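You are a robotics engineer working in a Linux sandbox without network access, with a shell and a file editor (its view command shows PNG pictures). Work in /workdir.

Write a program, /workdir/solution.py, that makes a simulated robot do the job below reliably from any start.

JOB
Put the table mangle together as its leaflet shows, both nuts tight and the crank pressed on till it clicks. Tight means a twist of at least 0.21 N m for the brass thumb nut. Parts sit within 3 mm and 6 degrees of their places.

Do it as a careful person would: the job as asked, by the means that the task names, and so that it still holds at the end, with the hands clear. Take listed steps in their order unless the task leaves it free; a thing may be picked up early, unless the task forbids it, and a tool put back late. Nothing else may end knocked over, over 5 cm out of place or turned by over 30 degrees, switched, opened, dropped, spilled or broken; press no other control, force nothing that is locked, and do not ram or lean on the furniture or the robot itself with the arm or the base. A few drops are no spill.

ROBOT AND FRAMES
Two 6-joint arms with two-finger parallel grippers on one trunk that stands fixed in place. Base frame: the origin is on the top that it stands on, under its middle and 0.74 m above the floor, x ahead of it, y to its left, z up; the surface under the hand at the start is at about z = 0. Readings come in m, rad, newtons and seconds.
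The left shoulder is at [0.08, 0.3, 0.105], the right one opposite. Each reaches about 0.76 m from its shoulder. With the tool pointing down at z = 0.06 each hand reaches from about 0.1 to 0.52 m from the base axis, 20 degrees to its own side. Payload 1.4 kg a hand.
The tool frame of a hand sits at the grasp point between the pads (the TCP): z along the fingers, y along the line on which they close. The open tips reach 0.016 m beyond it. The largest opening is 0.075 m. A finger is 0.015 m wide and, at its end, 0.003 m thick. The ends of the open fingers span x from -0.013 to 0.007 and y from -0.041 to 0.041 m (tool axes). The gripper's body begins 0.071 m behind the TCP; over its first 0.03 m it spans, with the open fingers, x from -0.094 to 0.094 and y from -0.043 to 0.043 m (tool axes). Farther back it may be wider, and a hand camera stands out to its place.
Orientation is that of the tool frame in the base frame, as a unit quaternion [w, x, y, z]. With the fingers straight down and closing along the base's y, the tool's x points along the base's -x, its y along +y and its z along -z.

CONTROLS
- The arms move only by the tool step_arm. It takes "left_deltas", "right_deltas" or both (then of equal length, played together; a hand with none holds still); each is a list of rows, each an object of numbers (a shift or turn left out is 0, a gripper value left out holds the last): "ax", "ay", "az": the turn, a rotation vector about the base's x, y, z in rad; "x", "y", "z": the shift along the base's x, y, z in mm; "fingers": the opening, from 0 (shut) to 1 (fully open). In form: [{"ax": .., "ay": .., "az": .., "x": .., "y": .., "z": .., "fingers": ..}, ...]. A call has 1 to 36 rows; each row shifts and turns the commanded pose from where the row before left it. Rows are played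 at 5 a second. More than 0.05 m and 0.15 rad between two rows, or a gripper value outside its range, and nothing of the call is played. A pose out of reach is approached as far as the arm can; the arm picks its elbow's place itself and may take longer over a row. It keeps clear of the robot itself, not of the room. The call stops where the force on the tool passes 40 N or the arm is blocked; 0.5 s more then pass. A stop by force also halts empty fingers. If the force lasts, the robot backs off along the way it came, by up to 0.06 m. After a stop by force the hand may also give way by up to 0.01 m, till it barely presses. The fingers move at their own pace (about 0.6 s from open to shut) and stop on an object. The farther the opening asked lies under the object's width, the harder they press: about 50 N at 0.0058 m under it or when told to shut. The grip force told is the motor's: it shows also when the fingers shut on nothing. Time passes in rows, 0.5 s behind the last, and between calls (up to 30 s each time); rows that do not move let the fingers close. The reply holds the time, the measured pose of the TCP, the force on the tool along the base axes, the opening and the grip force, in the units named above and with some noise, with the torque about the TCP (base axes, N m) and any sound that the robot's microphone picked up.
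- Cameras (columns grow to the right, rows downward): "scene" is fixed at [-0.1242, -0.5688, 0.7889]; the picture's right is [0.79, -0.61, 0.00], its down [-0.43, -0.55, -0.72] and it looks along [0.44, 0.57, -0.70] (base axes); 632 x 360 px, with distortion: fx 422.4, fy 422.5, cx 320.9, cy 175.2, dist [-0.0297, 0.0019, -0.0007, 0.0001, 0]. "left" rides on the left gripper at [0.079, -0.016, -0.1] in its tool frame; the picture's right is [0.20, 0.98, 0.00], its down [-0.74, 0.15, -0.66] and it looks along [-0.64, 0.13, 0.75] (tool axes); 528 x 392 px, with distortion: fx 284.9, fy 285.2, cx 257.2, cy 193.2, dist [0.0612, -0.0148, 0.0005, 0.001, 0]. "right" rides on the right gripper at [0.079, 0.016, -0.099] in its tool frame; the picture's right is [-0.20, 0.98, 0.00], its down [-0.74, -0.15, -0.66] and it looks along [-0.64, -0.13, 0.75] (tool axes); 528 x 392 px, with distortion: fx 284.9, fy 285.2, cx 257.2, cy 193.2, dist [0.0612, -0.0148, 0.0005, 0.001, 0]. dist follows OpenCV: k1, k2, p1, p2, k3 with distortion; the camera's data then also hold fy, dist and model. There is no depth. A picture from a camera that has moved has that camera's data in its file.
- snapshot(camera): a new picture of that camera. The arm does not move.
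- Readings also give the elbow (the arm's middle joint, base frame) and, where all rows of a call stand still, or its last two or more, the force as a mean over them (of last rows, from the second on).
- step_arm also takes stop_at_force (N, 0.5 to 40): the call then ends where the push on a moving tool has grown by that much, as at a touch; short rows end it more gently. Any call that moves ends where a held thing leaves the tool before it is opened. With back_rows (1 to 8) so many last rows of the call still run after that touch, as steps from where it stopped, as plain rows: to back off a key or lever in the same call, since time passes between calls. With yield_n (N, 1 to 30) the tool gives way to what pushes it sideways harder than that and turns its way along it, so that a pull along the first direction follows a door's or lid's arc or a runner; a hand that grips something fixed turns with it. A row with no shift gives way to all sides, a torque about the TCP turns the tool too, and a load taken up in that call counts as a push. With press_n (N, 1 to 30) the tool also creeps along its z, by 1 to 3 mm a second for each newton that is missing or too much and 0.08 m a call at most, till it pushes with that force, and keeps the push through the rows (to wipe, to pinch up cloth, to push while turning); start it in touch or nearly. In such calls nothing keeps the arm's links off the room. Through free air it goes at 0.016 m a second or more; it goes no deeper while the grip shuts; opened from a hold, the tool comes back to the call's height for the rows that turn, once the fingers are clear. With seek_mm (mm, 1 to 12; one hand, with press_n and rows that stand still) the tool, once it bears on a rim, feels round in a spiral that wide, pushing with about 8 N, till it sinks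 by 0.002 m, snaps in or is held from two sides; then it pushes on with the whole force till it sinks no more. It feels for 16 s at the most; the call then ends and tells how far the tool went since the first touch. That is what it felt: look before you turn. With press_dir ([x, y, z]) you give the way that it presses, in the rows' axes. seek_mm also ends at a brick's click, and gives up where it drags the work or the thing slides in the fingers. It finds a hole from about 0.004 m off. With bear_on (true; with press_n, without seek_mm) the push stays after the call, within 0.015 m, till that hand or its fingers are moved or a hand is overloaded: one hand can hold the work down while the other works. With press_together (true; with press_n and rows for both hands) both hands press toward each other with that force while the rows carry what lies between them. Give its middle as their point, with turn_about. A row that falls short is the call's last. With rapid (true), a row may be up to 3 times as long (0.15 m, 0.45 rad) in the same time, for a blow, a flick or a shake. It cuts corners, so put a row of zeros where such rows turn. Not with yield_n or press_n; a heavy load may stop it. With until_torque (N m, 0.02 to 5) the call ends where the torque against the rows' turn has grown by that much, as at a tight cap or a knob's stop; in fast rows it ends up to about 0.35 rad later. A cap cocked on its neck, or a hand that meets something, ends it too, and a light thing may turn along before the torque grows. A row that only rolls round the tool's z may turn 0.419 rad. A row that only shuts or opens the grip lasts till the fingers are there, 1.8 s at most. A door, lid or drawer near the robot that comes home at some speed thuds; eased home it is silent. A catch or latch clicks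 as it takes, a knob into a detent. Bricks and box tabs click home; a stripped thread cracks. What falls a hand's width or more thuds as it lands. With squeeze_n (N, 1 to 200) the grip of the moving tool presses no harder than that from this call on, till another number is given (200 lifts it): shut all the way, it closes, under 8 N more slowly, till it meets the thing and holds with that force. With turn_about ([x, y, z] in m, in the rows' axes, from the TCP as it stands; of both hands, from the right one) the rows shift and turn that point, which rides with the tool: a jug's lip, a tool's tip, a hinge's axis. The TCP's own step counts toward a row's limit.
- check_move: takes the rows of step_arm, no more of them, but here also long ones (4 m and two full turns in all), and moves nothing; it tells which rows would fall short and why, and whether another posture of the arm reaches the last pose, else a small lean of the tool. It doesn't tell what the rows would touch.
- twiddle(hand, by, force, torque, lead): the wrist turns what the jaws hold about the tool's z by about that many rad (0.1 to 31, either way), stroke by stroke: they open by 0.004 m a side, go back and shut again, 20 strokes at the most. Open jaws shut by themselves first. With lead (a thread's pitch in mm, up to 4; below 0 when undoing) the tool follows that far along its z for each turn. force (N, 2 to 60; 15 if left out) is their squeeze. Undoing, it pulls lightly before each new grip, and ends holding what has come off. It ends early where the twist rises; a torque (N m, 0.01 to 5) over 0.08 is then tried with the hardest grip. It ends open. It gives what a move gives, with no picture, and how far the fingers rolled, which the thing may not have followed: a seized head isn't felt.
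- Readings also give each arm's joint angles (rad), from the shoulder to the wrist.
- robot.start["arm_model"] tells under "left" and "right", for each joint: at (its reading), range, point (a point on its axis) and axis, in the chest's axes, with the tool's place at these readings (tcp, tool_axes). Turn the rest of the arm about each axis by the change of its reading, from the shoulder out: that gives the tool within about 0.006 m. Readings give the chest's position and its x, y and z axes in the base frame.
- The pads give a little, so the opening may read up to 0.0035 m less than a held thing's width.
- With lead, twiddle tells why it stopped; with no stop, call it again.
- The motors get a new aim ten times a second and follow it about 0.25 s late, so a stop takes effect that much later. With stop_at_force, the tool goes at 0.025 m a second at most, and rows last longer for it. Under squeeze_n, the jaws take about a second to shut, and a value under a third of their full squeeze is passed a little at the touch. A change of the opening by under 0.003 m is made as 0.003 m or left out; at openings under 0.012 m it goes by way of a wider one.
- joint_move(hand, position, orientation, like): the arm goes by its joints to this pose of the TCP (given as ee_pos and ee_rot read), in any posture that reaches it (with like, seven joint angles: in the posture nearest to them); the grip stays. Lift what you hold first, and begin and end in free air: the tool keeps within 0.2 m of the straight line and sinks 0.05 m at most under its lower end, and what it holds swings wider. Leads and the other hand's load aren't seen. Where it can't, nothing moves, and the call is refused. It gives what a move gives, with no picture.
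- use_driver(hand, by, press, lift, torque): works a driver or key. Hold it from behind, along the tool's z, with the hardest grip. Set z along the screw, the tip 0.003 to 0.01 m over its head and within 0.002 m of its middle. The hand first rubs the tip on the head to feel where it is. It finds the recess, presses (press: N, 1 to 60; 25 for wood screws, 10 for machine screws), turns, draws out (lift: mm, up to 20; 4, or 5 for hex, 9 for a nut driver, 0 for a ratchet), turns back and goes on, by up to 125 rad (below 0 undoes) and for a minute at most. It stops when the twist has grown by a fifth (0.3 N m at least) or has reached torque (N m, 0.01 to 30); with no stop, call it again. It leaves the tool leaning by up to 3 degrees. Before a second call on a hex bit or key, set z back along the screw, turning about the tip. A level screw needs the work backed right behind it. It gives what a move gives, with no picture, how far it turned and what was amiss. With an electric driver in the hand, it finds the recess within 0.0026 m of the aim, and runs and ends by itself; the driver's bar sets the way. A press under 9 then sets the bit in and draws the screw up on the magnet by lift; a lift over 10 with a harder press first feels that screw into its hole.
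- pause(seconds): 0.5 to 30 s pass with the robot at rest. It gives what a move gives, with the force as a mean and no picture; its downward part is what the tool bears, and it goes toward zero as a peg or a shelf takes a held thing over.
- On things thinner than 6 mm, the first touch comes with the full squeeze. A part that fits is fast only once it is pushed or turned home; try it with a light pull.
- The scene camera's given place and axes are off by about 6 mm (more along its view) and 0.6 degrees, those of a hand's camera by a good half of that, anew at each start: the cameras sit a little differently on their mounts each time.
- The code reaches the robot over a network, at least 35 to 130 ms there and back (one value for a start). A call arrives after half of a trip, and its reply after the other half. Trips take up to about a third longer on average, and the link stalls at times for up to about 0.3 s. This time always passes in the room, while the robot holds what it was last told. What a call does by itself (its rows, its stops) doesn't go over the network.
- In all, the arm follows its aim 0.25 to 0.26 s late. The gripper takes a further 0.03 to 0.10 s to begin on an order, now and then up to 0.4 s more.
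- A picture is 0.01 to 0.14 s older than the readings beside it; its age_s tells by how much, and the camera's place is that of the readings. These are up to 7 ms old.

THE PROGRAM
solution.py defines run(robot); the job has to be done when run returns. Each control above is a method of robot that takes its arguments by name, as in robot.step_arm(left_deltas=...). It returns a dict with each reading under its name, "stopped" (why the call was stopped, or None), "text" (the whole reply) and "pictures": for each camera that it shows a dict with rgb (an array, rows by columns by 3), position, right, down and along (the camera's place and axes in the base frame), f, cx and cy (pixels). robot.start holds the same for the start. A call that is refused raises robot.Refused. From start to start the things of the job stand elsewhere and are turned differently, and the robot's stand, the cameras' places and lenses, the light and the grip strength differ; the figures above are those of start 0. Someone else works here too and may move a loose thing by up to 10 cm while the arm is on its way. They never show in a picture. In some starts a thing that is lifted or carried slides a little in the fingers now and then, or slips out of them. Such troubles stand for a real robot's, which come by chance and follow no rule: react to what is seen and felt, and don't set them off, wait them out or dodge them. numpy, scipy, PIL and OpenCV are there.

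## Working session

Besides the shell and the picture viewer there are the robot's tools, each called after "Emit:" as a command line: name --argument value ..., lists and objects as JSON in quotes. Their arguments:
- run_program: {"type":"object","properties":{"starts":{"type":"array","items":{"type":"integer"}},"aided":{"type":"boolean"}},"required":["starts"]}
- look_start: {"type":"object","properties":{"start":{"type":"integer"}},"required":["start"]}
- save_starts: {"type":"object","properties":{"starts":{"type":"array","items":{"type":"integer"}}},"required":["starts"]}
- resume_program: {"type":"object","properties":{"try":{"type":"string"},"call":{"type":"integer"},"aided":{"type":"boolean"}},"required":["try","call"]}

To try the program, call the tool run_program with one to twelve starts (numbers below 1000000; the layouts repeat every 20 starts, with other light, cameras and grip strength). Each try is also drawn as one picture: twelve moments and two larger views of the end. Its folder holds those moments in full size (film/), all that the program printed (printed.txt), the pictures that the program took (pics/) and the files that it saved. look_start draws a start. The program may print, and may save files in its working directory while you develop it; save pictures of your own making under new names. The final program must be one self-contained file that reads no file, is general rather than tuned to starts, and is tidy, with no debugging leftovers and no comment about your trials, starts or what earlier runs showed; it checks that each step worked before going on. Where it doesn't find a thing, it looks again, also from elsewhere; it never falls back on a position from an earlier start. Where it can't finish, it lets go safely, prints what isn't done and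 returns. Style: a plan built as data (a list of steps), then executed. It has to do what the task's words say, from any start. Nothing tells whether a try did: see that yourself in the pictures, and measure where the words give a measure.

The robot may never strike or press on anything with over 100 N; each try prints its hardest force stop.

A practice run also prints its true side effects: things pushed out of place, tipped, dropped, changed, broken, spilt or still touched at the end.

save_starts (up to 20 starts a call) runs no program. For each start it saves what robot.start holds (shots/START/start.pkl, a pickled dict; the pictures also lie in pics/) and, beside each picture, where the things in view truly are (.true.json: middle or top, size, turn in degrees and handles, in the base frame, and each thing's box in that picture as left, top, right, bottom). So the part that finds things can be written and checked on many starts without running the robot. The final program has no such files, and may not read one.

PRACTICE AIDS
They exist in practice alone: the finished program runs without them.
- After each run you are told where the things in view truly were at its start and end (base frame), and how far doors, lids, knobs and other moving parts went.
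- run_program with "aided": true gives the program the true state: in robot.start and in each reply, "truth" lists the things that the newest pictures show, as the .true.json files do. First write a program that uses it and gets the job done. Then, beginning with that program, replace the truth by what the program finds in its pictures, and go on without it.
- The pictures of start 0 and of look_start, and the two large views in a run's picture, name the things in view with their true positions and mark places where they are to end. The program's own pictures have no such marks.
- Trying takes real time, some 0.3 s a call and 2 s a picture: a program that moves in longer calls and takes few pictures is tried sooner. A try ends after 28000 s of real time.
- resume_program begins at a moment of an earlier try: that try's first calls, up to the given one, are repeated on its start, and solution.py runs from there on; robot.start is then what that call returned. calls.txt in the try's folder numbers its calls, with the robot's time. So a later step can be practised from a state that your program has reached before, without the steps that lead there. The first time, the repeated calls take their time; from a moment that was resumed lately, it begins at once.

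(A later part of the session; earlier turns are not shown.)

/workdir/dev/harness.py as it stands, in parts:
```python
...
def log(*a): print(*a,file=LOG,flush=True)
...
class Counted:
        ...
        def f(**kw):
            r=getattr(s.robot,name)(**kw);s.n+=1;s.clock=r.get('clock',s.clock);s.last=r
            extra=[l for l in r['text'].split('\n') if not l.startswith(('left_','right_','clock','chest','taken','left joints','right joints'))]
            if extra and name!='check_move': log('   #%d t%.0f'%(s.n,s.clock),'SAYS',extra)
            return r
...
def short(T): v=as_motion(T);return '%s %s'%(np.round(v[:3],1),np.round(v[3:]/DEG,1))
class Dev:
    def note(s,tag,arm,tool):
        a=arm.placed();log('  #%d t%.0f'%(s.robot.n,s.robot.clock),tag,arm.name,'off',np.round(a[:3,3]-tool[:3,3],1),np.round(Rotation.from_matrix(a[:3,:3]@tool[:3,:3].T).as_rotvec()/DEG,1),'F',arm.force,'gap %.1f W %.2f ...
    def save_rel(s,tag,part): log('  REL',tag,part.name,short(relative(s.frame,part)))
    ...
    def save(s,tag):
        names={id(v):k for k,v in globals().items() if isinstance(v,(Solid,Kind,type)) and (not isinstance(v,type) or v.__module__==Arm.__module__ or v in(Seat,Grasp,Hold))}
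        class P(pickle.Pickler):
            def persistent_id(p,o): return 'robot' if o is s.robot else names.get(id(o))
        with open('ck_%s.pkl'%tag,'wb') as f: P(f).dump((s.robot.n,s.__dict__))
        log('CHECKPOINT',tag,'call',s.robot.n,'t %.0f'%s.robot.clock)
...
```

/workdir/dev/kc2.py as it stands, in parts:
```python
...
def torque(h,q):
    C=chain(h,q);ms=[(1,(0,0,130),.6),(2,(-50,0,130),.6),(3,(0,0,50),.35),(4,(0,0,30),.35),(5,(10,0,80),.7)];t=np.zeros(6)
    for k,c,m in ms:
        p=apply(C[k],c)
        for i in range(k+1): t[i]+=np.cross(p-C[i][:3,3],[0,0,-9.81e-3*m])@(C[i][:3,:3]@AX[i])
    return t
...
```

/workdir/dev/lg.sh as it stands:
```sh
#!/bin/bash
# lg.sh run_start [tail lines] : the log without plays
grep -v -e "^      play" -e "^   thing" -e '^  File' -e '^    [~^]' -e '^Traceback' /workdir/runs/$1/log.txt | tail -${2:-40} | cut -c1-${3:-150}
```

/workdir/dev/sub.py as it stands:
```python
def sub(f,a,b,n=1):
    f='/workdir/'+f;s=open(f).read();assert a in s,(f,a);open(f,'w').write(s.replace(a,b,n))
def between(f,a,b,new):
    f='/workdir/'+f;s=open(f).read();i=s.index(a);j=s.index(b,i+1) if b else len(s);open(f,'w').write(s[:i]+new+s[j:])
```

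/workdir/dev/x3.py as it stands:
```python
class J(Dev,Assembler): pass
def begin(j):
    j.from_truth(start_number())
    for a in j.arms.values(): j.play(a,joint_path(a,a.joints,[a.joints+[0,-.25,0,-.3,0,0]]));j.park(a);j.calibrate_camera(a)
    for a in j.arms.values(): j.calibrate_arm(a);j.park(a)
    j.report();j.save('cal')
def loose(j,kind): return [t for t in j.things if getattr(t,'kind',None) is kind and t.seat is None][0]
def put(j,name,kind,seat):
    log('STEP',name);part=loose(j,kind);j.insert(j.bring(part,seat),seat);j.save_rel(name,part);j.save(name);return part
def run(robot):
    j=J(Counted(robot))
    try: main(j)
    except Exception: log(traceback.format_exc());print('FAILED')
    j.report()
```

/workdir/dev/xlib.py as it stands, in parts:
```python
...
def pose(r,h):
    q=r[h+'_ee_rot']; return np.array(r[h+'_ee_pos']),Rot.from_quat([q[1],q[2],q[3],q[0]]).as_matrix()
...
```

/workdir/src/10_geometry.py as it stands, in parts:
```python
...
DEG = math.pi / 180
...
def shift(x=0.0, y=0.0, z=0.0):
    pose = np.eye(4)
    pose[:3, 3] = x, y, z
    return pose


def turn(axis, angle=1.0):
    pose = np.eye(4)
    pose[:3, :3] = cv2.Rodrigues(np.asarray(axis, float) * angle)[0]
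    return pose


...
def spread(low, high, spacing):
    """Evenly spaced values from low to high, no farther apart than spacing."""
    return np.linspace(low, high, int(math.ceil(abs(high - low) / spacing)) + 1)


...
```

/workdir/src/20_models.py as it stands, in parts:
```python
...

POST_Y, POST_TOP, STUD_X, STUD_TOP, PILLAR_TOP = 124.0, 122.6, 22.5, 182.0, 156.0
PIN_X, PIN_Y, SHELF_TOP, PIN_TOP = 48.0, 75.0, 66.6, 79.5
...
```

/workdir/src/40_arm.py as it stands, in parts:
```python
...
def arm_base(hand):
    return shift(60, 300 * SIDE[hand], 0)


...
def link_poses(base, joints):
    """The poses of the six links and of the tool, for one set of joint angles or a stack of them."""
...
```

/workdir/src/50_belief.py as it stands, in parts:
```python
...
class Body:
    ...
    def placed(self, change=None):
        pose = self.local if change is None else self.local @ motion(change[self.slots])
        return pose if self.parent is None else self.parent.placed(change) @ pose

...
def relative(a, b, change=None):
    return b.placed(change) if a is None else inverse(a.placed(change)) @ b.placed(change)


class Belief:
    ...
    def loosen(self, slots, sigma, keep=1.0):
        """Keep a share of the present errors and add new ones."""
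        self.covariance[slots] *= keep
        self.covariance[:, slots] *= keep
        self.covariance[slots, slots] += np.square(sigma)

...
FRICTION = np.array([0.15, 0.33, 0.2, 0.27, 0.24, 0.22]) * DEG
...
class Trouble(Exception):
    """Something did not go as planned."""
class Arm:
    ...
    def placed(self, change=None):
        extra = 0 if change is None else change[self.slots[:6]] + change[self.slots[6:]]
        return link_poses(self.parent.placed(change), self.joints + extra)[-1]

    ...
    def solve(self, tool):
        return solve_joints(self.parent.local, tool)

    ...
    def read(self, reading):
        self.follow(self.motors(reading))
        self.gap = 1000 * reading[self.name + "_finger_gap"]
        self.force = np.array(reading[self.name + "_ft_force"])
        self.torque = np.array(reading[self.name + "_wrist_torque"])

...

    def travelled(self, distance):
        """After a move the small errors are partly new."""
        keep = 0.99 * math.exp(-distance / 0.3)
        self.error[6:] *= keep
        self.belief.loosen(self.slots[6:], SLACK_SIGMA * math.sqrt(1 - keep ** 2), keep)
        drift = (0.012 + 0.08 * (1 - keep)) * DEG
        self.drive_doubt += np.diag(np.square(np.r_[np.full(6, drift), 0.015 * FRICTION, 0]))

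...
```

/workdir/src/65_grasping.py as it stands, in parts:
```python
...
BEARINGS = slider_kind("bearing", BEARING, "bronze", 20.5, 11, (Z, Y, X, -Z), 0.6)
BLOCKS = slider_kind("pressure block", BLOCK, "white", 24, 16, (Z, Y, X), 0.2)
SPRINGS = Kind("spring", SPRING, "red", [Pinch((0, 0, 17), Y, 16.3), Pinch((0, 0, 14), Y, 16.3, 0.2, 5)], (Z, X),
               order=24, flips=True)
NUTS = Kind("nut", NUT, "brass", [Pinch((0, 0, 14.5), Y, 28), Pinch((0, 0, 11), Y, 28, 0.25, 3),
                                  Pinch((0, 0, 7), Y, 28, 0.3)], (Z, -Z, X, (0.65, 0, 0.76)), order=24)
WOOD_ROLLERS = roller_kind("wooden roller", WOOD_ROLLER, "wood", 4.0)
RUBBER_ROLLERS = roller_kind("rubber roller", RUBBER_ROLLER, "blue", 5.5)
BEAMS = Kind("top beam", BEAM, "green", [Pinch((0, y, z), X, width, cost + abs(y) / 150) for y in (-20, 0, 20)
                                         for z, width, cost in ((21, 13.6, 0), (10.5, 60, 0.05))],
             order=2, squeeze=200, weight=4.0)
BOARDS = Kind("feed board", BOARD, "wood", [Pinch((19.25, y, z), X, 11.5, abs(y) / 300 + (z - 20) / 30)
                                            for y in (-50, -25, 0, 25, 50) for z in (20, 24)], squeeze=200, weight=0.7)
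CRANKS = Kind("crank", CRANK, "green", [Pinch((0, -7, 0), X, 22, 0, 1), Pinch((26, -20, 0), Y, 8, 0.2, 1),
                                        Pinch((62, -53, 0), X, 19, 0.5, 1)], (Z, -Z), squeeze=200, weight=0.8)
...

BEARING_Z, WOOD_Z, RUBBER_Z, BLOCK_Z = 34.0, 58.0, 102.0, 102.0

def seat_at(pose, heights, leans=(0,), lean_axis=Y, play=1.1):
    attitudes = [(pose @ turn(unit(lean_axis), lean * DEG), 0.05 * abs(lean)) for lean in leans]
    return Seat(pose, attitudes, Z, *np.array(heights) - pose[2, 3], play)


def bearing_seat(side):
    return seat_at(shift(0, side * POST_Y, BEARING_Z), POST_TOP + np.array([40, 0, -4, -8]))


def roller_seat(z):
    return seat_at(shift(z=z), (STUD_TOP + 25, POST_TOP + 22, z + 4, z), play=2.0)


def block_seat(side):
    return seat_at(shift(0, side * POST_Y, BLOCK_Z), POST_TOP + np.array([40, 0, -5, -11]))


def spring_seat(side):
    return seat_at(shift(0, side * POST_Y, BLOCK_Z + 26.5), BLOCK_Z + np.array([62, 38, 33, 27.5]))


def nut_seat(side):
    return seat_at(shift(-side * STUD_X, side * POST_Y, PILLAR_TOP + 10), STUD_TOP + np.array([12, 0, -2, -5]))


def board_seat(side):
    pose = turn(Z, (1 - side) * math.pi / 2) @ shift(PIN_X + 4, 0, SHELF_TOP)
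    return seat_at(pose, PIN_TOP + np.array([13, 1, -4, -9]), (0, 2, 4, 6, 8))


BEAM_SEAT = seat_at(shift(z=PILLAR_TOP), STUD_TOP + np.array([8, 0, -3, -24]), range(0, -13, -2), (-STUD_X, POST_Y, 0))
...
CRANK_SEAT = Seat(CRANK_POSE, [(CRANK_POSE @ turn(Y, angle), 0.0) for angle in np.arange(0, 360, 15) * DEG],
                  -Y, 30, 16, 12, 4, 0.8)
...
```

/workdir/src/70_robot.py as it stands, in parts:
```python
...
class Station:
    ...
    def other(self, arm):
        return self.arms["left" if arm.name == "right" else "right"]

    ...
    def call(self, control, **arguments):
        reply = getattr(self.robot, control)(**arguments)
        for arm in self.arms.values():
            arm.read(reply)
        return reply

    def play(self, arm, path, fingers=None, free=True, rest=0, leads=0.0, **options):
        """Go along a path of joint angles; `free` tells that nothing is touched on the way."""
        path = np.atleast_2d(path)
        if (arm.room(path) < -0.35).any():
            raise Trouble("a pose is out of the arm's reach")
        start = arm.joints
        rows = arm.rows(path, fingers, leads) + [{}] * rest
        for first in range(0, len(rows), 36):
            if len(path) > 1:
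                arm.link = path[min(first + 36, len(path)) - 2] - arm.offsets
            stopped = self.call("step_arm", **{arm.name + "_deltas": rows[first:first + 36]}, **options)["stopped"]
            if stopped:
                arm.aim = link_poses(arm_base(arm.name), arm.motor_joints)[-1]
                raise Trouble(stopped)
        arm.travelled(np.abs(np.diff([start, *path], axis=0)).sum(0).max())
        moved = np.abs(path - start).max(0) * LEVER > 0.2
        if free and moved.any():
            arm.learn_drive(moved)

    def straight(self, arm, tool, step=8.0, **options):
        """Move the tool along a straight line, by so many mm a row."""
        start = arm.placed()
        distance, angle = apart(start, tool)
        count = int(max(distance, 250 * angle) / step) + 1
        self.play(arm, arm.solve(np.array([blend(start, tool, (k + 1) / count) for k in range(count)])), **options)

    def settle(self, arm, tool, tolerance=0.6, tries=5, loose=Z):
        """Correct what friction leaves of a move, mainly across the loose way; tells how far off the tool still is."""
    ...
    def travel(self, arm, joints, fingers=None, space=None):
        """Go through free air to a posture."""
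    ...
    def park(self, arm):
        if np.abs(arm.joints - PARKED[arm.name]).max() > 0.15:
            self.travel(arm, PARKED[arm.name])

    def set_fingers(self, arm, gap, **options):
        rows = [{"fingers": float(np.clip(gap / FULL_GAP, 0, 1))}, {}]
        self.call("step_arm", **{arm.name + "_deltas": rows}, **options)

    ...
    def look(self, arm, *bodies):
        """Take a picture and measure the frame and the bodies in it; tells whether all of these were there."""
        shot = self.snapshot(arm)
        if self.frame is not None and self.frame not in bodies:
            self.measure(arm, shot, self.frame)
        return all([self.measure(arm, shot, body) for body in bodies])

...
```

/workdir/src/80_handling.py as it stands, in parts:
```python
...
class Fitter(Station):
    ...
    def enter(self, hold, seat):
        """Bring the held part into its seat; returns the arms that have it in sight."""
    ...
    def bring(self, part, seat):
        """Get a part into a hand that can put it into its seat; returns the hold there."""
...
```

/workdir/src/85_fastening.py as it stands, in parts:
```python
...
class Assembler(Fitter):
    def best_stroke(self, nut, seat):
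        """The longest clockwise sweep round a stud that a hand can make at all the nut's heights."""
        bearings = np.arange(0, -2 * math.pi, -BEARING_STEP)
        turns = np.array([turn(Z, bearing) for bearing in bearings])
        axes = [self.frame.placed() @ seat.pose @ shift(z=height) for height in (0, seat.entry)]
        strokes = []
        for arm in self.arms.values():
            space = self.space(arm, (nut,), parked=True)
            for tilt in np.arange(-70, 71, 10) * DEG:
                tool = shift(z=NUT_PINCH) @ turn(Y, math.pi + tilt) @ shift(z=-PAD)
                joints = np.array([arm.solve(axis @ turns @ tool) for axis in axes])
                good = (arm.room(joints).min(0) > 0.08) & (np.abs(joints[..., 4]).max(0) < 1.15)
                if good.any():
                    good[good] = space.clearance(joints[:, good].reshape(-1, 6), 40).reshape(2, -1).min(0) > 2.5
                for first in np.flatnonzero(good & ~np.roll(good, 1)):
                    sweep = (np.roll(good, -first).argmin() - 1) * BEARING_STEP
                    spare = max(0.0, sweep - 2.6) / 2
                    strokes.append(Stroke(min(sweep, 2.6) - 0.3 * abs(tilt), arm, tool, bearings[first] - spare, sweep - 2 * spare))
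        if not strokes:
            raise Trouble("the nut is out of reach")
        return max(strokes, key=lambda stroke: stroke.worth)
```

View /workdir/start0/pics/000_scene.png

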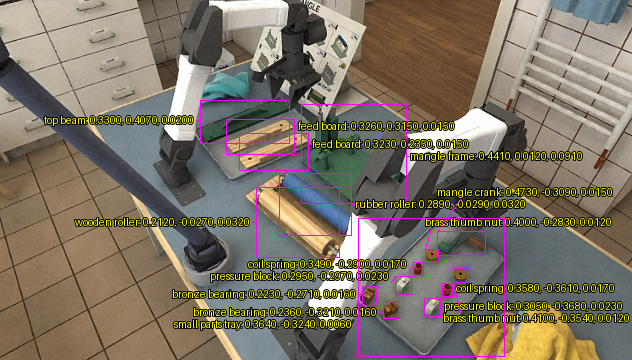

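```bash
cd /workdir && dev/lg.sh 016_start0 70 210; cat dev/truth.py; ls runs | tr '\n' ' '
```

```text
    #128 r nut sup 0.58 n 116 fit [ 0.4  0.3 -0.1] [-0.9  0.8  0. ] d 129
  REL k0 nut [  22.  -123.8  171.7] [ 0.4 -1.  14.5]
   #133 t212 SAYS ['right hand out of reach, approached as far as the arm can: row 8 (row 8: the arm would meet the other arm; short by 0.001 m and 0.105 rad)']
  #133 t212 turned gap 26.7 twist [0.12 0.09] right off [-1.9 -0.4  1.8] [ 0.  -0.2 20.1] F [-2.6 -3.1 -0.3] gap 26.7 W 0.00
   open twist 0.02
   #135 t218 SAYS ['right hand out of reach, approached as far as the arm can: row 18 (row 18: joint 4 at its end (1 is at the shoulder); short by 0.001 m and 0.07 rad)']
    #136 r frame sup 0.70 n 380 fit [-1.3  0.7  0.3] [0.  0.  0.1] d 308
    #136 r nut sup 0.63 n 116 fit [ 0.1 -0.1 -0.5] [-2.1  1.2  0. ] d 132
  REL k1 nut [  22.1 -123.8  171.6] [ 0.3 -1.  14.5]
   #142 t228 SAYS ['right hand out of reach, approached as far as the arm can: row 9 (row 9: the arm would meet the other arm; short by 0.001 m and 0.122 rad)']
  #142 t228 turned gap 26.9 twist [0.13 0.09] right off [-3.7 -0.2  3.6] [ 1.1 -1.1 18.2] F [-0.8 -0.6  1. ] gap 26.7 W 0.00
   open twist 0.02
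   #144 t234 SAYS ['right hand out of reach, approached as far as the arm can: row 19 (row 19: joint 4 at its end (1 is at the shoulder); short by 0.001 m and 0.122 rad)']
    #145 r frame sup 0.70 n 382 fit [-1.7  0.8  0. ] [-0.   0.   0.1] d 310
    #145 r nut sup 0.64 n 113 fit [-0.4 -1.2 -0.9] [-2.   1.6  0. ] d 135
  REL k2 nut [  22.1 -123.9  171.3] [ 0.3 -1.  14.5]
   #151 t243 SAYS ['right hand out of reach, approached as far as the arm can: row 9 (row 9: the arm would meet the other arm; short by 0.002 m and 0.122 rad)']
  #151 t243 turned gap 26.7 twist [0.08 0.07] right off [-5.4  0.3  5.5] [ 2.4 -2.4 16.8] F [-2.1 -1.2 -0.6] gap 26.9 W 0.00
   open twist 0.04
   #153 t249 SAYS ['right hand out of reach, approached as far as the arm can: row 19 (row 19: joint 4 at its end (1 is at the shoulder); short by 0.003 m and 0.122 rad)']
    #154 r frame sup 0.72 n 334 fit [-1.1  0.4  0.1] [-0.   0.   0.1] d 313
    #154 r nut sup 0.68 n 119 fit [ 0.2  0.3 -0.8] [-0.6  1.   0. ] d 136
  REL k3 nut [  22.1 -123.9  171.1] [ 0.2 -0.9 14.5]
   #160 t259 SAYS ['right hand out of reach, approached as far as the arm can: row 9 (row 9: the arm would meet the other arm; short by 0.002 m and 0.122 rad)']
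  #160 t259 turned gap 26.6 twist [0.11 0.07] right off [-7.   1.3  7.9] [ 3.1 -3.4 16.1] F [-2.2 -2.1  0.3] gap 26.7 W 0.00
   open twist 0.08
   #162 t265 SAYS ['right hand out of reach, approached as far as the arm can: row 19 (row 19: joint 4 at its end (1 is at the shoulder); short by 0.003 m and 0.122 rad)']
    #163 r frame sup 0.74 n 269 fit [-0.8 -0.   0.1] [0. 0. 0.] d 315
    #163 r nut sup 0.69 n 78 fit [-0.2 -1.  -1. ] [ 0.1  0.8 -0. ] d 136
  REL k4 nut [  22.2 -123.9  171. ] [ 0.2 -0.9 14.5]
   #164 t266 SAYS ['right hand out of reach, approached as far as the arm can: row 1 (row 1: joint 4 at its end (1 is at the shoulder); short by 0.007 m and 0.017 rad)']
   #165 t266 SAYS ['right hand out of reach, approached as far as the arm can: row 1 (row 1: joint 4 at its end (1 is at the shoulder); short by 0.007 m and 0.017 rad)']
   #166 t267 SAYS ['right hand out of reach, approached as far as the arm can: row 1 (row 1: joint 4 at its end (1 is at the shoulder); short by 0.006 m and 0.017 rad)']
   #169 t275 SAYS ['right hand out of reach, approached as far as the arm can: row 9 (row 9: the arm would meet the other arm; short by 0.002 m and 0.052 rad)']
  #169 t275 turned gap 0.0 twist [0.04 0.1 ] right off [-12.1   5.3  18.4] [ 5.5 -6.3 12.1] F [-1.3 -2.8 -1.8] gap 0.0 W 0.00
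   open twist 0.09
   #171 t281 SAYS ['right hand out of reach, approached as far as the arm can: row 19 (row 19: joint 4 at its end (1 is at the shoulder); short by 0.002 m and 0.07 rad)']
    #172 r frame sup 0.65 n 198 fit [-0.1  0.2  0. ] [-0.  -0.1  0.1] d 322
    #172 r nut sup 0.76 n 113 fit [-1.1 -2.4 -0.5] [-1.3  1.3 -0. ] d 141
  REL k5 nut [  22.2 -124.   170.9] [ 0.2 -0.9 14.5]
   #173 t282 SAYS ['right hand out of reach, approached as far as the arm can: row 1 (row 1: joint 4 at its end (1 is at the shoulder); short by 0.009 m and 0.017 rad)']
   #174 t283 SAYS ['right hand out of reach, approached as far as the arm can: row 1 (row 1: joint 4 at its end (1 is at the shoulder); short by 0.017 m and 0.017 rad)']
   #175 t283 SAYS ['right hand out of reach, approached as far as the arm can: row 1 (row 1: joint 4 at its end (1 is at the shoulder); short by 0.019 m and 0.017 rad)']
   #178 t292 SAYS ['right hand out of reach, approached as far as the arm can: row 10 (row 10: the arm would meet the other arm; short by 0.004 m and 0.087 rad)']
  #178 t292 turned gap 0.0 twist [0.03 0.11] right off [-33.9   9.2  37.3] [ 5.6 -7.3  6.7] F [-1.  -1.3 -0.7] gap 0.0 W 0.00
   open twist 0.10
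   #180 t298 SAYS ['right hand out of reach, approached as far as the arm can: row 20 (row 20: joint 4 at its end (1 is at the shoulder); short by 0.004 m and 0.087 rad)']
    #181 r frame sup 0.72 n 27 fit [-0.3  1.4  1.7] [0.2 0.  0. ] d 332
    #181 r nut sup 0.56 n 122 fit [-1.  -2.  -0.9] [-1.  1. -0.] d 149
  REL k6 nut [  22.2 -124.1  170.8] [ 0.2 -0.9 14.5]
   #182 t299 SAYS ['right hand out of reach, approached as far as the arm can: row 1 (row 1: joint 4 at its end (1 is at the shoulder); short by 0.03 m and 0.017 rad)']
   #183 t300 SAYS ['right hand out of reach, approached as far as the arm can: row 1 (row 1: joint 4 at its end (1 is at the shoulder); short by 0.035 m and 0.017 rad)']
    try: main(j)
         ~~~~^^^
    j.look(arm,nut);j.save_rel('k%d'%k,nut);j.settle(arm,tool(s.start,0),.8,3)
                                            ~~~~~~~~^^^^^^^^^^^^^^^^^^^^^^^^^^
    self.straight(arm, tool)
    self.play(arm, arm.solve(np.array([blend(start, tool, (k + 1) / count) for k in range(count)])), **options)
    super().play(arm,path,*a,**k);q=np.atleast_2d(path)[-1];T=link_poses(arm.parent.local,q)[-1]
    stopped = self.call("step_arm", **{arm.name + "_deltas": rows[first:first + 36]}, **options)["stopped"]
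              ~~~~~~~~~^^^^^^^^^^^^^^^^^^^^^^^^^^^^^^^^^^^^^^^^^^^^^^^^^^^^^^^^^^^^^^^^^^^^^^^^^
    reply = getattr(self.robot, control)(**arguments)
    r=getattr(s.robot,name)(**kw);s.n+=1;s.clock=r.get('clock',s.clock);s.last=r
           ~~~~~~~~~~~~^^
Refused: row 1 steps farther than a row can; nothing moved

   arm left [ 0.07  0.28 -0.79  1.5   0.26 -5.33] [ 3.1  4.4 -1. ] [0.3 0.2 0. ] mount [-3.8  2.7 -0.6] [ 0.1 -0.2  0.1]
   arm right [-0.15  0.94 -0.3   1.15 -0.29  1.17] [ 3.5 -1.4  0.4] [-0.4 -0.8 -0.1] mount [ 2.2 -0.3  4.6] [-0.5 -0.1 -0. ]
NAMES={'bronze bearing':BEARINGS,'pressure block':BLOCKS,'coil spring':SPRINGS,'brass thumb nut':NUTS,'wooden roller':WOOD_ROLLERS,'rubber roller':RUBBER_ROLLERS,'top beam':BEAMS,'feed board':BOARDS,'mangle crank':CRANKS}
def true_pose(t):
    x,y,z=np.array(t['centre'])*1e3;a=t['yaw']*DEG;n=t['name'];z0=t['foot_top_z'][0]*1e3
    if n=='wooden roller': return shift(x,y,z)@turn(Z,a)
    if n=='rubber roller': return shift(x,y,z)@turn(Z,a)@shift(0,11,0)
    if n=='mangle crank': return shift(x,y,z)@turn(Z,a+DEG)@shift(-31,38,0)
    if n=='feed board': return shift(x,y,z0)@turn(Z,a-90*DEG)
    return shift(x,y,z0)@turn(Z,a+90*DEG)
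def layout(s):
    T={}
    for f in glob.glob(f'/workdir/shots/{s%20}/pics/*.true.json'):
        for t in json.load(open(f))['things']: T[t['name'],tuple(t['centre'])]=t
    T=list(T.values())
    return true_pose([t for t in T if t['name']=='mangle frame'][0]),[(NAMES[t['name']],true_pose(t)) for t in T if t['name'] in NAMES]
002_start1 003_start0 004_start0 005_start0 006_start0 006_start2 006_start5 006_start9 007_start1 008_start0 009_start0 010_start0 011_start0 012_start0 012_start2 012_start5 013_start0 013_start2 013_start5 013_start9 014_start0 014_start2 014_start9 015_start0 015_start6 016_start0 
```

```bash
cd /workdir && cat > /tmp/ed.py <<'EOF'
exec(open('/workdir/dev/sub.py').read())
sub('src/20_models.py','182.0, 156.0','182.0, 155.0')
sub('src/50_belief.py','''    def travelled(self, distance):''','''    def lose_aim(self):
        """The robot has cut a move short, so that its aim is known only from where the arm rests."""
        lead = self.bias + self.push * self.band + self.lead(self.joints, self.weight * Z, self.weighs_at)
        self.aim = link_poses(arm_base(self.name), self.motor_joints + lead)[-1]
        self.drive_doubt[:6, :6] += np.diag(FRICTION ** 2)

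    def travelled(self, distance):''')
between('src/70_robot.py','''        rows = arm.rows(path, fingers, leads) + [{}] * rest''','''        arm.travelled(''','''        for first in range(0, len(path), 36):
            piece, piece_leads = path[first:first + 36], np.broadcast_to(leads, path.shape)[first:first + 36]
            rows = arm.rows(piece, fingers, piece_leads)
            if len(piece) > 1:
                arm.link = piece[-2] - arm.offsets
            try:
                reply = self.call("step_arm", **{arm.name + "_deltas": rows}, **options)
            except self.robot.Refused as refusal:
                self.call("pause", seconds=0.5)
                arm.lose_aim()
                raise Trouble(str(refusal)) from None
            if reply["stopped"]:
                arm.aim = link_poses(arm_base(arm.name), arm.motor_joints)[-1]
                raise (Dropped if "left the tool" in reply["stopped"] else Trouble)(reply["stopped"])
            if "out of reach" in reply["text"]:
                arm.lose_aim()
                free = False
''')
sub('src/70_robot.py','free=True, rest=0, leads=0.0','free=True, leads=0.0')
sub('src/65_grasping.py','''    return seat_at(shift(-side * STUD_X, side * POST_Y, PILLAR_TOP + 10), STUD_TOP + np.array([12, 0, -2, -5]))''',
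'''    return seat_at(shift(-side * STUD_X, side * POST_Y, THREAD_Z), STUD_TOP + np.array([12, 0, -3, -6]), play=0.6)''')
sub('src/65_grasping.py','''BEARING_Z, WOOD_Z, RUBBER_Z, BLOCK_Z = 34.0, 58.0, 102.0, 102.0''','''BEARING_Z, WOOD_Z, RUBBER_Z, BLOCK_Z, THREAD_Z, TIGHT_Z = 34.0, 58.0, 102.0, 102.0, 171.5, 165.0''')
sub('src/85_fastening.py','''for height in (0, seat.entry)]''','''for height in (TIGHT_Z - THREAD_Z, 5)]''')
open('/workdir/src/85_fastening.py','a').write('''
    def on_nut(self, nut, seat, stroke, bearing, lift=0.0):
        height = relative(self.frame, nut)[2, 3] + lift
        return self.frame.placed() @ shift(*seat.pose[:2, 3], height) @ turn(Z, bearing) @ stroke.tool

    def twist(self, arm, nut):
        """The torque against a clockwise turn of the nut, in N m."""
        lever = (arm.placed() - nut.placed())[:3, 3] / 1000
        return arm.torque[2] + np.cross(lever, arm.force)[2]

    def sweep(self, nut, seat, stroke, start, end, lift, **options):
        tools = [self.on_nut(nut, seat, stroke, bearing, lift) for bearing in spread(start, end, 0.12)[1:]]
        self.play(stroke.arm, stroke.arm.solve(np.array(tools)), **options)
''')
EOF
python3 /tmp/ed.py
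cat > dev/x6.py <<'EOF'
def screw(j,nut,seat,squeezes):
    s=j.best_stroke(nut,seat);arm=s.arm;j.park(j.other(arm));log('stroke',arm.name,s.start/DEG,s.sweep/DEG,short(s.tool))
    j.travel(arm,arm.solve(j.on_nut(nut,seat,s,s.start,30)),40);j.look(arm,nut);j.straight(arm,j.on_nut(nut,seat,s,s.start),4)
    squeezes=list(squeezes);sq=12;high=0
    for k in range(34):
        j.belief.loosen(nut.slots[2:3],[.4]);j.look(arm,nut);j.settle(arm,j.on_nut(nut,seat,s,s.start),.8,3)
        j.set_fingers(arm,0,squeeze_n=sq);g=arm.gap;tw=[j.twist(arm,nut)];gf=j.robot.last[arm.name+'_grip_force']
        marks=np.linspace(s.start,s.start-s.sweep,4 if not high else 9)
        for a,b in zip(marks,marks[1:]): j.sweep(nut,seat,s,a,b,-1.5,free=False);tw.append(j.twist(arm,nut))
        j.note('k%d z %.1f sq %d/%.0f gap %.1f twist %s'%(k,relative(j.frame,nut)[2,3],sq,gf,g,np.round(tw,2)),arm,j.on_nut(nut,seat,s,marks[-1],-1.5))
        j.set_fingers(arm,40);j.sweep(nut,seat,s,marks[-1],marks[0],0)
        if high or relative(j.frame,nut)[2,3]<165.3 or min(tw[2:])>.25:
            if not high: j.save('down%d'%np.sign(seat.pose[1,3]))
            if not squeezes: break
            high=1;sq=squeezes.pop(0)
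    j.straight(arm,j.on_nut(nut,seat,s,s.start,35));j.save_rel('tight',nut)
def attempt(j,name,f):
    try: return f()
    except Trouble as e:
        log('TROUBLE',name,e);print('TROUBLE',name,e)
        raise
def main(j):
    begin(j)
    for name,kind,seat in [('bR',BEARINGS,bearing_seat(-1)),('bL',BEARINGS,bearing_seat(1)),('wood',WOOD_ROLLERS,roller_seat(WOOD_Z)),('rub',RUBBER_ROLLERS,roller_seat(RUBBER_Z)),('pR',BLOCKS,block_seat(-1)),('pL',BLOCKS,block_seat(1)),
      ('sR',SPRINGS,spring_seat(-1)),('sL',SPRINGS,spring_seat(1)),('beam',BEAMS,BEAM_SEAT)]: attempt(j,name,lambda:put(j,name,kind,seat))
    nuts=[attempt(j,n,lambda:put(j,n,NUTS,nut_seat(s))) for n,s in(('nR',-1),('nL',1))]
    screw(j,nuts[0],nut_seat(-1),[12,12,20]);j.save('tR');screw(j,nuts[1],nut_seat(1),[12,12,20,30,200]);j.save('tL')
    for n,s in(('fF',-1),('fB',1)): attempt(j,n,lambda:put(j,n,BOARDS,board_seat(s)))
    crank=loose(j,CRANKS);hold=j.bring(crank,CRANK_SEAT);j.save('crankheld');j.enter(hold,CRANK_SEAT);j.save_rel('crank',crank);j.save('crankon')
EOF
dev/mk.sh dev/x3.py dev/x6.py
```

```text
(no output)
```

Emit:
run_program --starts '[2,1,4,5,7,8]'

```text
start 2: the program ran to its end; ended at 1594 s after 1015 calls; force stops 0; side effects: none; picture: runs/017_start2/film.png
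truly, at the start (base frame, m): mangle frame middle [0.434, 0.007, 0.091], turned -91.0 degrees; bronze bearing middle [0.238, -0.443, 0.012], turned 8.0 degrees; pressure block middle [0.319, -0.255, 0.023], turned -94.0 degrees; coil spring middle [0.373, -0.259, 0.017], turned -94.0 degrees; bronze bearing middle [0.256, -0.323, 0.016], turned -94.0 degrees; pressure block middle [0.314, -0.327, 0.023], turned -94.0 degrees; coil spring middle [0.368, -0.33, 0.017], turned -94.0 degrees; wooden roller middle [0.214, -0.017, 0.032], turned 6.0 degrees; rubber roller middle [0.291, -0.02, 0.032], turned 6.0 degrees; feed board middle [0.317, 0.31, 0.015], turned 5.0 degrees; feed board middle [0.325, 0.23, 0.015], turned 5.0 degrees; top beam middle [0.309, 0.401, 0.02], turned 5.0 degrees; brass thumb nut middle [0.425, -0.262, 0.012], turned -94.0 degrees; brass thumb nut middle [0.42, -0.334, 0.012], turned -94.0 degrees; mangle crank middle [0.49, -0.302, 0.015], turned -5.0 degrees; small parts tray middle [0.381, -0.295, 0.006], turned -94.0 degrees
truly, at the end (base frame, m): mangle frame middle [0.434, 0.007, 0.091], turned -91.0 degrees; pressure block middle [0.432, -0.116, 0.121], turned -91.0 degrees; pressure block middle [0.435, 0.132, 0.121], turned 89.0 degrees; coil spring middle [0.433, 0.132, 0.14], turned 18.0 degrees; wooden roller middle [0.433, 0.008, 0.058], turned -1.0 degrees; rubber roller middle [0.434, -0.003, 0.102], turned -1.0 degrees; feed board middle [0.381, 0.008, 0.077], turned -91.0 degrees; feed board middle [0.485, 0.006, 0.077], turned 89.0 degrees; top beam middle [0.433, 0.008, 0.171], turned -91.0 degrees; brass thumb nut middle [0.454, -0.117, 0.173], turned -89.0 degrees; brass thumb nut middle [0.413, 0.132, 0.173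], turned -71.0 degrees; mangle crank middle [0.49, -0.302, 0.015], turned -5.0 degrees; roller rest middle [0.252, -0.013, 0.018], turned -84.0 degrees; small parts tray middle [0.381, -0.295, 0.006], turned -94.0 degrees; long parts tray middle [0.316, 0.319, 0.006], turned -85.0 degrees
FAILED

start 1: the program ran to its end; ended at 96 s after 44 calls; force stops 0; side effects: none; picture: runs/017_start1/film.png
truly, at the start (base frame, m): mangle frame middle [0.453, -0.021, 0.091], turned -90.0 degrees; bronze bearing middle [0.248, -0.354, 0.016], turned -90.0 degrees; pressure block middle [0.306, -0.354, 0.023], turned -90.0 degrees; coil spring middle [0.36, -0.354, 0.017], turned -90.0 degrees; bronze bearing middle [0.223, -0.489, 0.012], turned -123.0 degrees; pressure block middle [0.306, -0.426, 0.023], turned -90.0 degrees; coil spring middle [0.36, -0.426, 0.017], turned -90.0 degrees; wooden roller middle [0.219, -0.065, 0.032], turned 14.0 degrees; rubber roller middle [0.295, -0.057, 0.032], turned 14.0 degrees; feed board middle [0.362, 0.282, 0.015], turned -3.0 degrees; feed board middle [0.357, 0.202, 0.015], turned -3.0 degrees; top beam middle [0.367, 0.373, 0.02], turned -3.0 degrees; brass thumb nut middle [0.412, -0.354, 0.012], turned -90.0 degrees; brass thumb nut middle [0.412, -0.426, 0.012], turned -90.0 degrees; mangle crank middle [0.48, -0.39, 0.015], turned -1.0 degrees; long parts tray middle [0.362, 0.292, 0.006], turned -93.0 degrees
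truly, at the end (base frame, m): mangle frame middle [0.453, -0.021, 0.091], turned -90.0 degrees; bronze bearing middle [0.26, -0.406, 0.016], turned -93.0 degrees; pressure block middle [0.306, -0.354, 0.023], turned -90.0 degrees; coil spring middle [0.36, -0.354, 0.017], turned -90.0 degrees; bronze bearing middle [0.223, -0.489, 0.012], turned -123.0 degrees; pressure block middle [0.306, -0.426, 0.023], turned -90.0 degrees; coil spring middle [0.36, -0.426, 0.017], turned -90.0 degrees; wooden roller middle [0.219, -0.065, 0.032], turned 14.0 degrees; rubber roller middle [0.295, -0.057, 0.032], turned 14.0 degrees; feed board middle [0.362, 0.282, 0.015], turned -3.0 degrees; feed board middle [0.357, 0.202, 0.015], turned -3.0 degrees; top beam middle [0.367, 0.373, 0.02], turned -3.0 degrees; brass thumb nut middle [0.412, -0.354, 0.012], turned -90.0 degrees; brass thumb nut middle [0.412, -0.426, 0.012], turned -90.0 degrees; mangle crank middle [0.48, -0.39, 0.015], turned -1.0 degrees; small parts tray middle [0.37, -0.39, 0.006], turned -90.0 degrees
TROUBLE bR the bearing is not where it was
FAILED

start 4: the program ran to its end; ended at 217 s after 126 calls; force stops 0; side effects: none; picture: runs/017_start4/film.png
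truly, at the start (base frame, m): mangle frame middle [0.39, -0.033, 0.091], turned -93.0 degrees; bronze bearing middle [0.202, -0.37, 0.016], turned -142.0 degrees; pressure block middle [0.271, -0.358, 0.023], turned -89.0 degrees; coil spring middle [0.325, -0.357, 0.017], turned -89.0 degrees; bronze bearing middle [0.065, -0.453, 0.012], turned 176.0 degrees; pressure block middle [0.273, -0.43, 0.023], turned -89.0 degrees; coil spring middle [0.327, -0.429, 0.017], turned -89.0 degrees; wooden roller middle [0.164, -0.115, 0.032], turned 6.0 degrees; rubber roller middle [0.241, -0.118, 0.032], turned 6.0 degrees; feed board middle [0.277, 0.301, 0.015], turned -1.0 degrees; feed board middle [0.276, 0.221, 0.015], turned -1.0 degrees; top beam middle [0.278, 0.393, 0.02], turned -1.0 degrees; brass thumb nut middle [0.377, -0.356, 0.012], turned -89.0 degrees; brass thumb nut middle [0.379, -0.428, 0.012], turned -89.0 degrees; mangle crank middle [0.446, -0.39, 0.015], turned 0.0 degrees; long parts tray middle [0.277, 0.311, 0.006], turned -91.0 degrees
truly, at the end (base frame, m): mangle frame middle [0.39, -0.033, 0.091], turned -93.0 degrees; pressure block middle [0.271, -0.358, 0.023], turned -89.0 degrees; coil spring middle [0.325, -0.357, 0.017], turned -89.0 degrees; bronze bearing middle [0.239, 0.12, 0.012], turned -135.0 degrees; pressure block middle [0.273, -0.43, 0.023], turned -89.0 degrees; coil spring middle [0.327, -0.429, 0.017], turned -89.0 degrees; wooden roller middle [0.164, -0.115, 0.032], turned 6.0 degrees; rubber roller middle [0.241, -0.118, 0.032], turned 6.0 degrees; feed board middle [0.277, 0.301, 0.015], turned -1.0 degrees; feed board middle [0.276, 0.221, 0.015], turned -1.0 degrees; top beam middle [0.278, 0.393,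 0.02], turned -1.0 degrees; brass thumb nut middle [0.377, -0.356, 0.012], turned -89.0 degrees; brass thumb nut middle [0.379, -0.428, 0.012], turned -89.0 degrees; mangle crank middle [0.446, -0.39, 0.015], turned 0.0 degrees; long parts tray middle [0.277, 0.311, 0.006], turned -91.0 degrees; roller rest middle [0.203, -0.111, 0.018], turned -84.0 degrees
TROUBLE bL stopped in row 5 (left hand): the held thing left the tool; the commanded pose is now the measured one
FAILED

start 5: the program ran to its end; ended at 168 s after 93 calls; force stops 0; side effects: none; picture: runs/017_start5/film.png
truly, at the start (base frame, m): mangle frame middle [0.446, 0.106, 0.091], turned -89.0 degrees; bronze bearing middle [0.265, -0.242, 0.016], turned 8.0 degrees; pressure block middle [0.325, -0.209, 0.023], turned -91.0 degrees; coil spring middle [0.379, -0.209, 0.017], turned -91.0 degrees; bronze bearing middle [0.161, -0.303, 0.012], turned 120.0 degrees; pressure block middle [0.324, -0.281, 0.023], turned -91.0 degrees; coil spring middle [0.378, -0.281, 0.017], turned -91.0 degrees; wooden roller middle [0.232, 0.049, 0.032], turned 0.0 degrees; rubber roller middle [0.308, 0.038, 0.032], turned 0.0 degrees; feed board middle [0.319, 0.417, 0.015], turned -3.0 degrees; feed board middle [0.315, 0.337, 0.015], turned -3.0 degrees; top beam middle [0.323, 0.509, 0.02], turned -3.0 degrees; brass thumb nut middle [0.431, -0.21, 0.012], turned -91.0 degrees; brass thumb nut middle [0.43, -0.282, 0.012], turned -91.0 degrees; mangle crank middle [0.499, -0.246, 0.015], turned -2.0 degrees; small parts tray middle [0.389, -0.245, 0.006], turned -91.0 degrees
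truly, at the end (base frame, m): mangle frame middle [0.446, 0.106, 0.091], turned -89.0 degrees; pressure block middle [0.325, -0.209, 0.023], turned -91.0 degrees; coil spring middle [0.379, -0.209, 0.017], turned -91.0 degrees; bronze bearing middle [0.161, -0.303, 0.012], turned 120.0 degrees; pressure block middle [0.324, -0.281, 0.023], turned -91.0 degrees; coil spring middle [0.378, -0.281, 0.017], turned -91.0 degrees; wooden roller middle [0.232, 0.049, 0.032], turned 0.0 degrees; rubber roller middle [0.308, 0.038, 0.032], turned 0.0 degrees; feed board middle [0.319, 0.417, 0.015], turned -3.0 degrees; feed board middle [0.315, 0.337, 0.015], turned -3.0 degrees; top beam middle [0.323, 0.509, 0.02], turned -3.0 degrees; brass thumb nut middle [0.431, -0.21, 0.012], turned -91.0 degrees; brass thumb nut middle [0.43, -0.282, 0.012], turned -91.0 degrees; mangle crank middle [0.499, -0.246, 0.015], turned -2.0 degrees; small parts tray middle [0.389, -0.245, 0.006], turned -91.0 degrees; yellow t-shirt middle [0.383, -0.451, 0.032], its own corners (two of the hem, then the upper outer ends) [[0.304, -0.455, 0.001], [0.376, -0.447, 0.001], [0.432, -0.549, 0.001], [0.328, -0.374, 0.001]], the middle of its top edge [0.467, -0.473, 0.005], 21% lying open
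TROUBLE bL the fingers did not close on the bearing as they should
FAILED

start 7: the program ran to its end; ended at 102 s after 44 calls; force stops 0; side effects: none; picture: runs/017_start7/film.png
truly, at the start (base frame, m): mangle frame middle [0.444, 0.204, 0.091], turned -85.0 degrees; bronze bearing middle [0.145, -0.227, 0.012], turned -163.0 degrees; pressure block middle [0.318, -0.098, 0.023], turned -87.0 degrees; coil spring middle [0.372, -0.095, 0.017], turned -87.0 degrees; bronze bearing middle [0.123, -0.177, 0.012], turned 146.0 degrees; pressure block middle [0.321, -0.17, 0.023], turned -87.0 degrees; coil spring middle [0.375, -0.167, 0.017], turned -87.0 degrees; wooden roller middle [0.228, 0.205, 0.032], turned -1.0 degrees; rubber roller middle [0.303, 0.192, 0.032], turned -1.0 degrees; feed board middle [0.368, 0.567, 0.015], turned 1.0 degrees; feed board middle [0.369, 0.487, 0.015], turned 1.0 degrees; top beam middle [0.366, 0.659, 0.02], turned 1.0 degrees; brass thumb nut middle [0.424, -0.093, 0.012], turned -87.0 degrees; brass thumb nut middle [0.427, -0.165, 0.012], turned -87.0 degrees; mangle crank middle [0.494, -0.126, 0.015], turned 2.0 degrees; yellow t-shirt middle [0.383, -0.351, 0.032], its own corners (two of the hem, then the upper outer ends) [[0.304, -0.355, 0.001], [0.376, -0.347, 0.001], [0.432, -0.449, 0.001], [0.328, -0.274, 0.001]], the middle of its top edge [0.467, -0.373, 0.005], 21% lying open
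truly, at the end (base frame, m): mangle frame middle [0.444, 0.204, 0.091], turned -85.0 degrees; bronze bearing middle [0.145, -0.227, 0.012], turned -163.0 degrees; pressure block middle [0.318, -0.098, 0.023], turned -87.0 degrees; coil spring middle [0.372, -0.095, 0.017], turned -87.0 degrees; bronze bearing middle [0.123, -0.177, 0.012], turned 146.0 degrees; pressure block middle [0.321, -0.17, 0.023], turned -87.0 degrees; coil spring middle [0.375, -0.167, 0.017], turned -87.0 degrees; wooden roller middle [0.228, 0.205, 0.032], turned -1.0 degrees; rubber roller middle [0.303, 0.192, 0.032], turned -1.0 degrees; feed board middle [0.368, 0.567, 0.015], turned 1.0 degrees; feed board middle [0.369, 0.487, 0.015], turned 1.0 degrees; top beam middle [0.366, 0.659, 0.02], turned 1.0 degrees; brass thumb nut middle [0.424, -0.093, 0.012], turned -87.0 degrees; brass thumb nut middle [0.427, -0.165, 0.012], turned -87.0 degrees; mangle crank middle [0.494, -0.126, 0.015], turned 2.0 degrees; small parts tray middle [0.384, -0.131, 0.006], turned -87.0 degrees
TROUBLE bR the arm did not get where it was sent
FAILED

start 8: the program ran to its end; ended at 682 s after 474 calls; force stops 0; side effects: mangle frame is still touched; mangle spring1 is still touched; picture: runs/017_start8/film.png
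truly, at the start (base frame, m): mangle frame middle [0.391, 0.123, 0.091], turned -87.0 degrees; bronze bearing middle [0.204, -0.167, 0.016], turned -72.0 degrees; pressure block middle [0.252, -0.203, 0.023], turned -92.0 degrees; coil spring middle [0.306, -0.205, 0.017], turned -92.0 degrees; bronze bearing middle [0.204, -0.293, 0.016], turned 142.0 degrees; pressure block middle [0.249, -0.275, 0.023], turned -92.0 degrees; coil spring middle [0.303, -0.277, 0.017], turned -92.0 degrees; wooden roller middle [0.178, 0.058, 0.032], turned 1.0 degrees; rubber roller middle [0.254, 0.049, 0.032], turned 1.0 degrees; feed board middle [0.291, 0.449, 0.015], turned -4.0 degrees; feed board middle [0.285, 0.369, 0.015], turned -4.0 degrees; top beam middle [0.297, 0.54, 0.02], turned -4.0 degrees; brass thumb nut middle [0.358, -0.207, 0.012], turned -92.0 degrees; brass thumb nut middle [0.355, -0.279, 0.012], turned -92.0 degrees; mangle crank middle [0.424, -0.245, 0.015], turned -3.0 degrees; small parts tray middle [0.315, -0.241, 0.006], turned -92.0 degrees
truly, at the end (base frame, m): mangle frame middle [0.391, 0.123, 0.091], turned -87.0 degrees; pressure block middle [0.385, 0.247, 0.121], turned 93.0 degrees; coil spring middle [0.377, 0.244, 0.156], turned -33.0 degrees; wooden roller middle [0.391, 0.122, 0.058], turned 3.0 degrees; rubber roller middle [0.392, 0.112, 0.102], turned 3.0 degrees; feed board middle [0.291, 0.449, 0.015], turned -4.0 degrees; feed board middle [0.285, 0.369, 0.015], turned -4.0 degrees; top beam middle [0.297, 0.54, 0.02], turned -4.0 degrees; brass thumb nut middle [0.355, -0.279, 0.012], turned -92.0 degrees; mangle crank middle [0.424, -0.245, 0.015], turned -3.0 degrees; long parts tray middle [0.291, 0.459, 0.006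], turned -94.0 degrees; roller rest middle [0.217, 0.059, 0.018], turned -89.0 degrees; mangle leaflet middle [0.576, 0.512, 0.133], turned -91.0 degrees
TROUBLE sL the spring does not go in
FAILED
```

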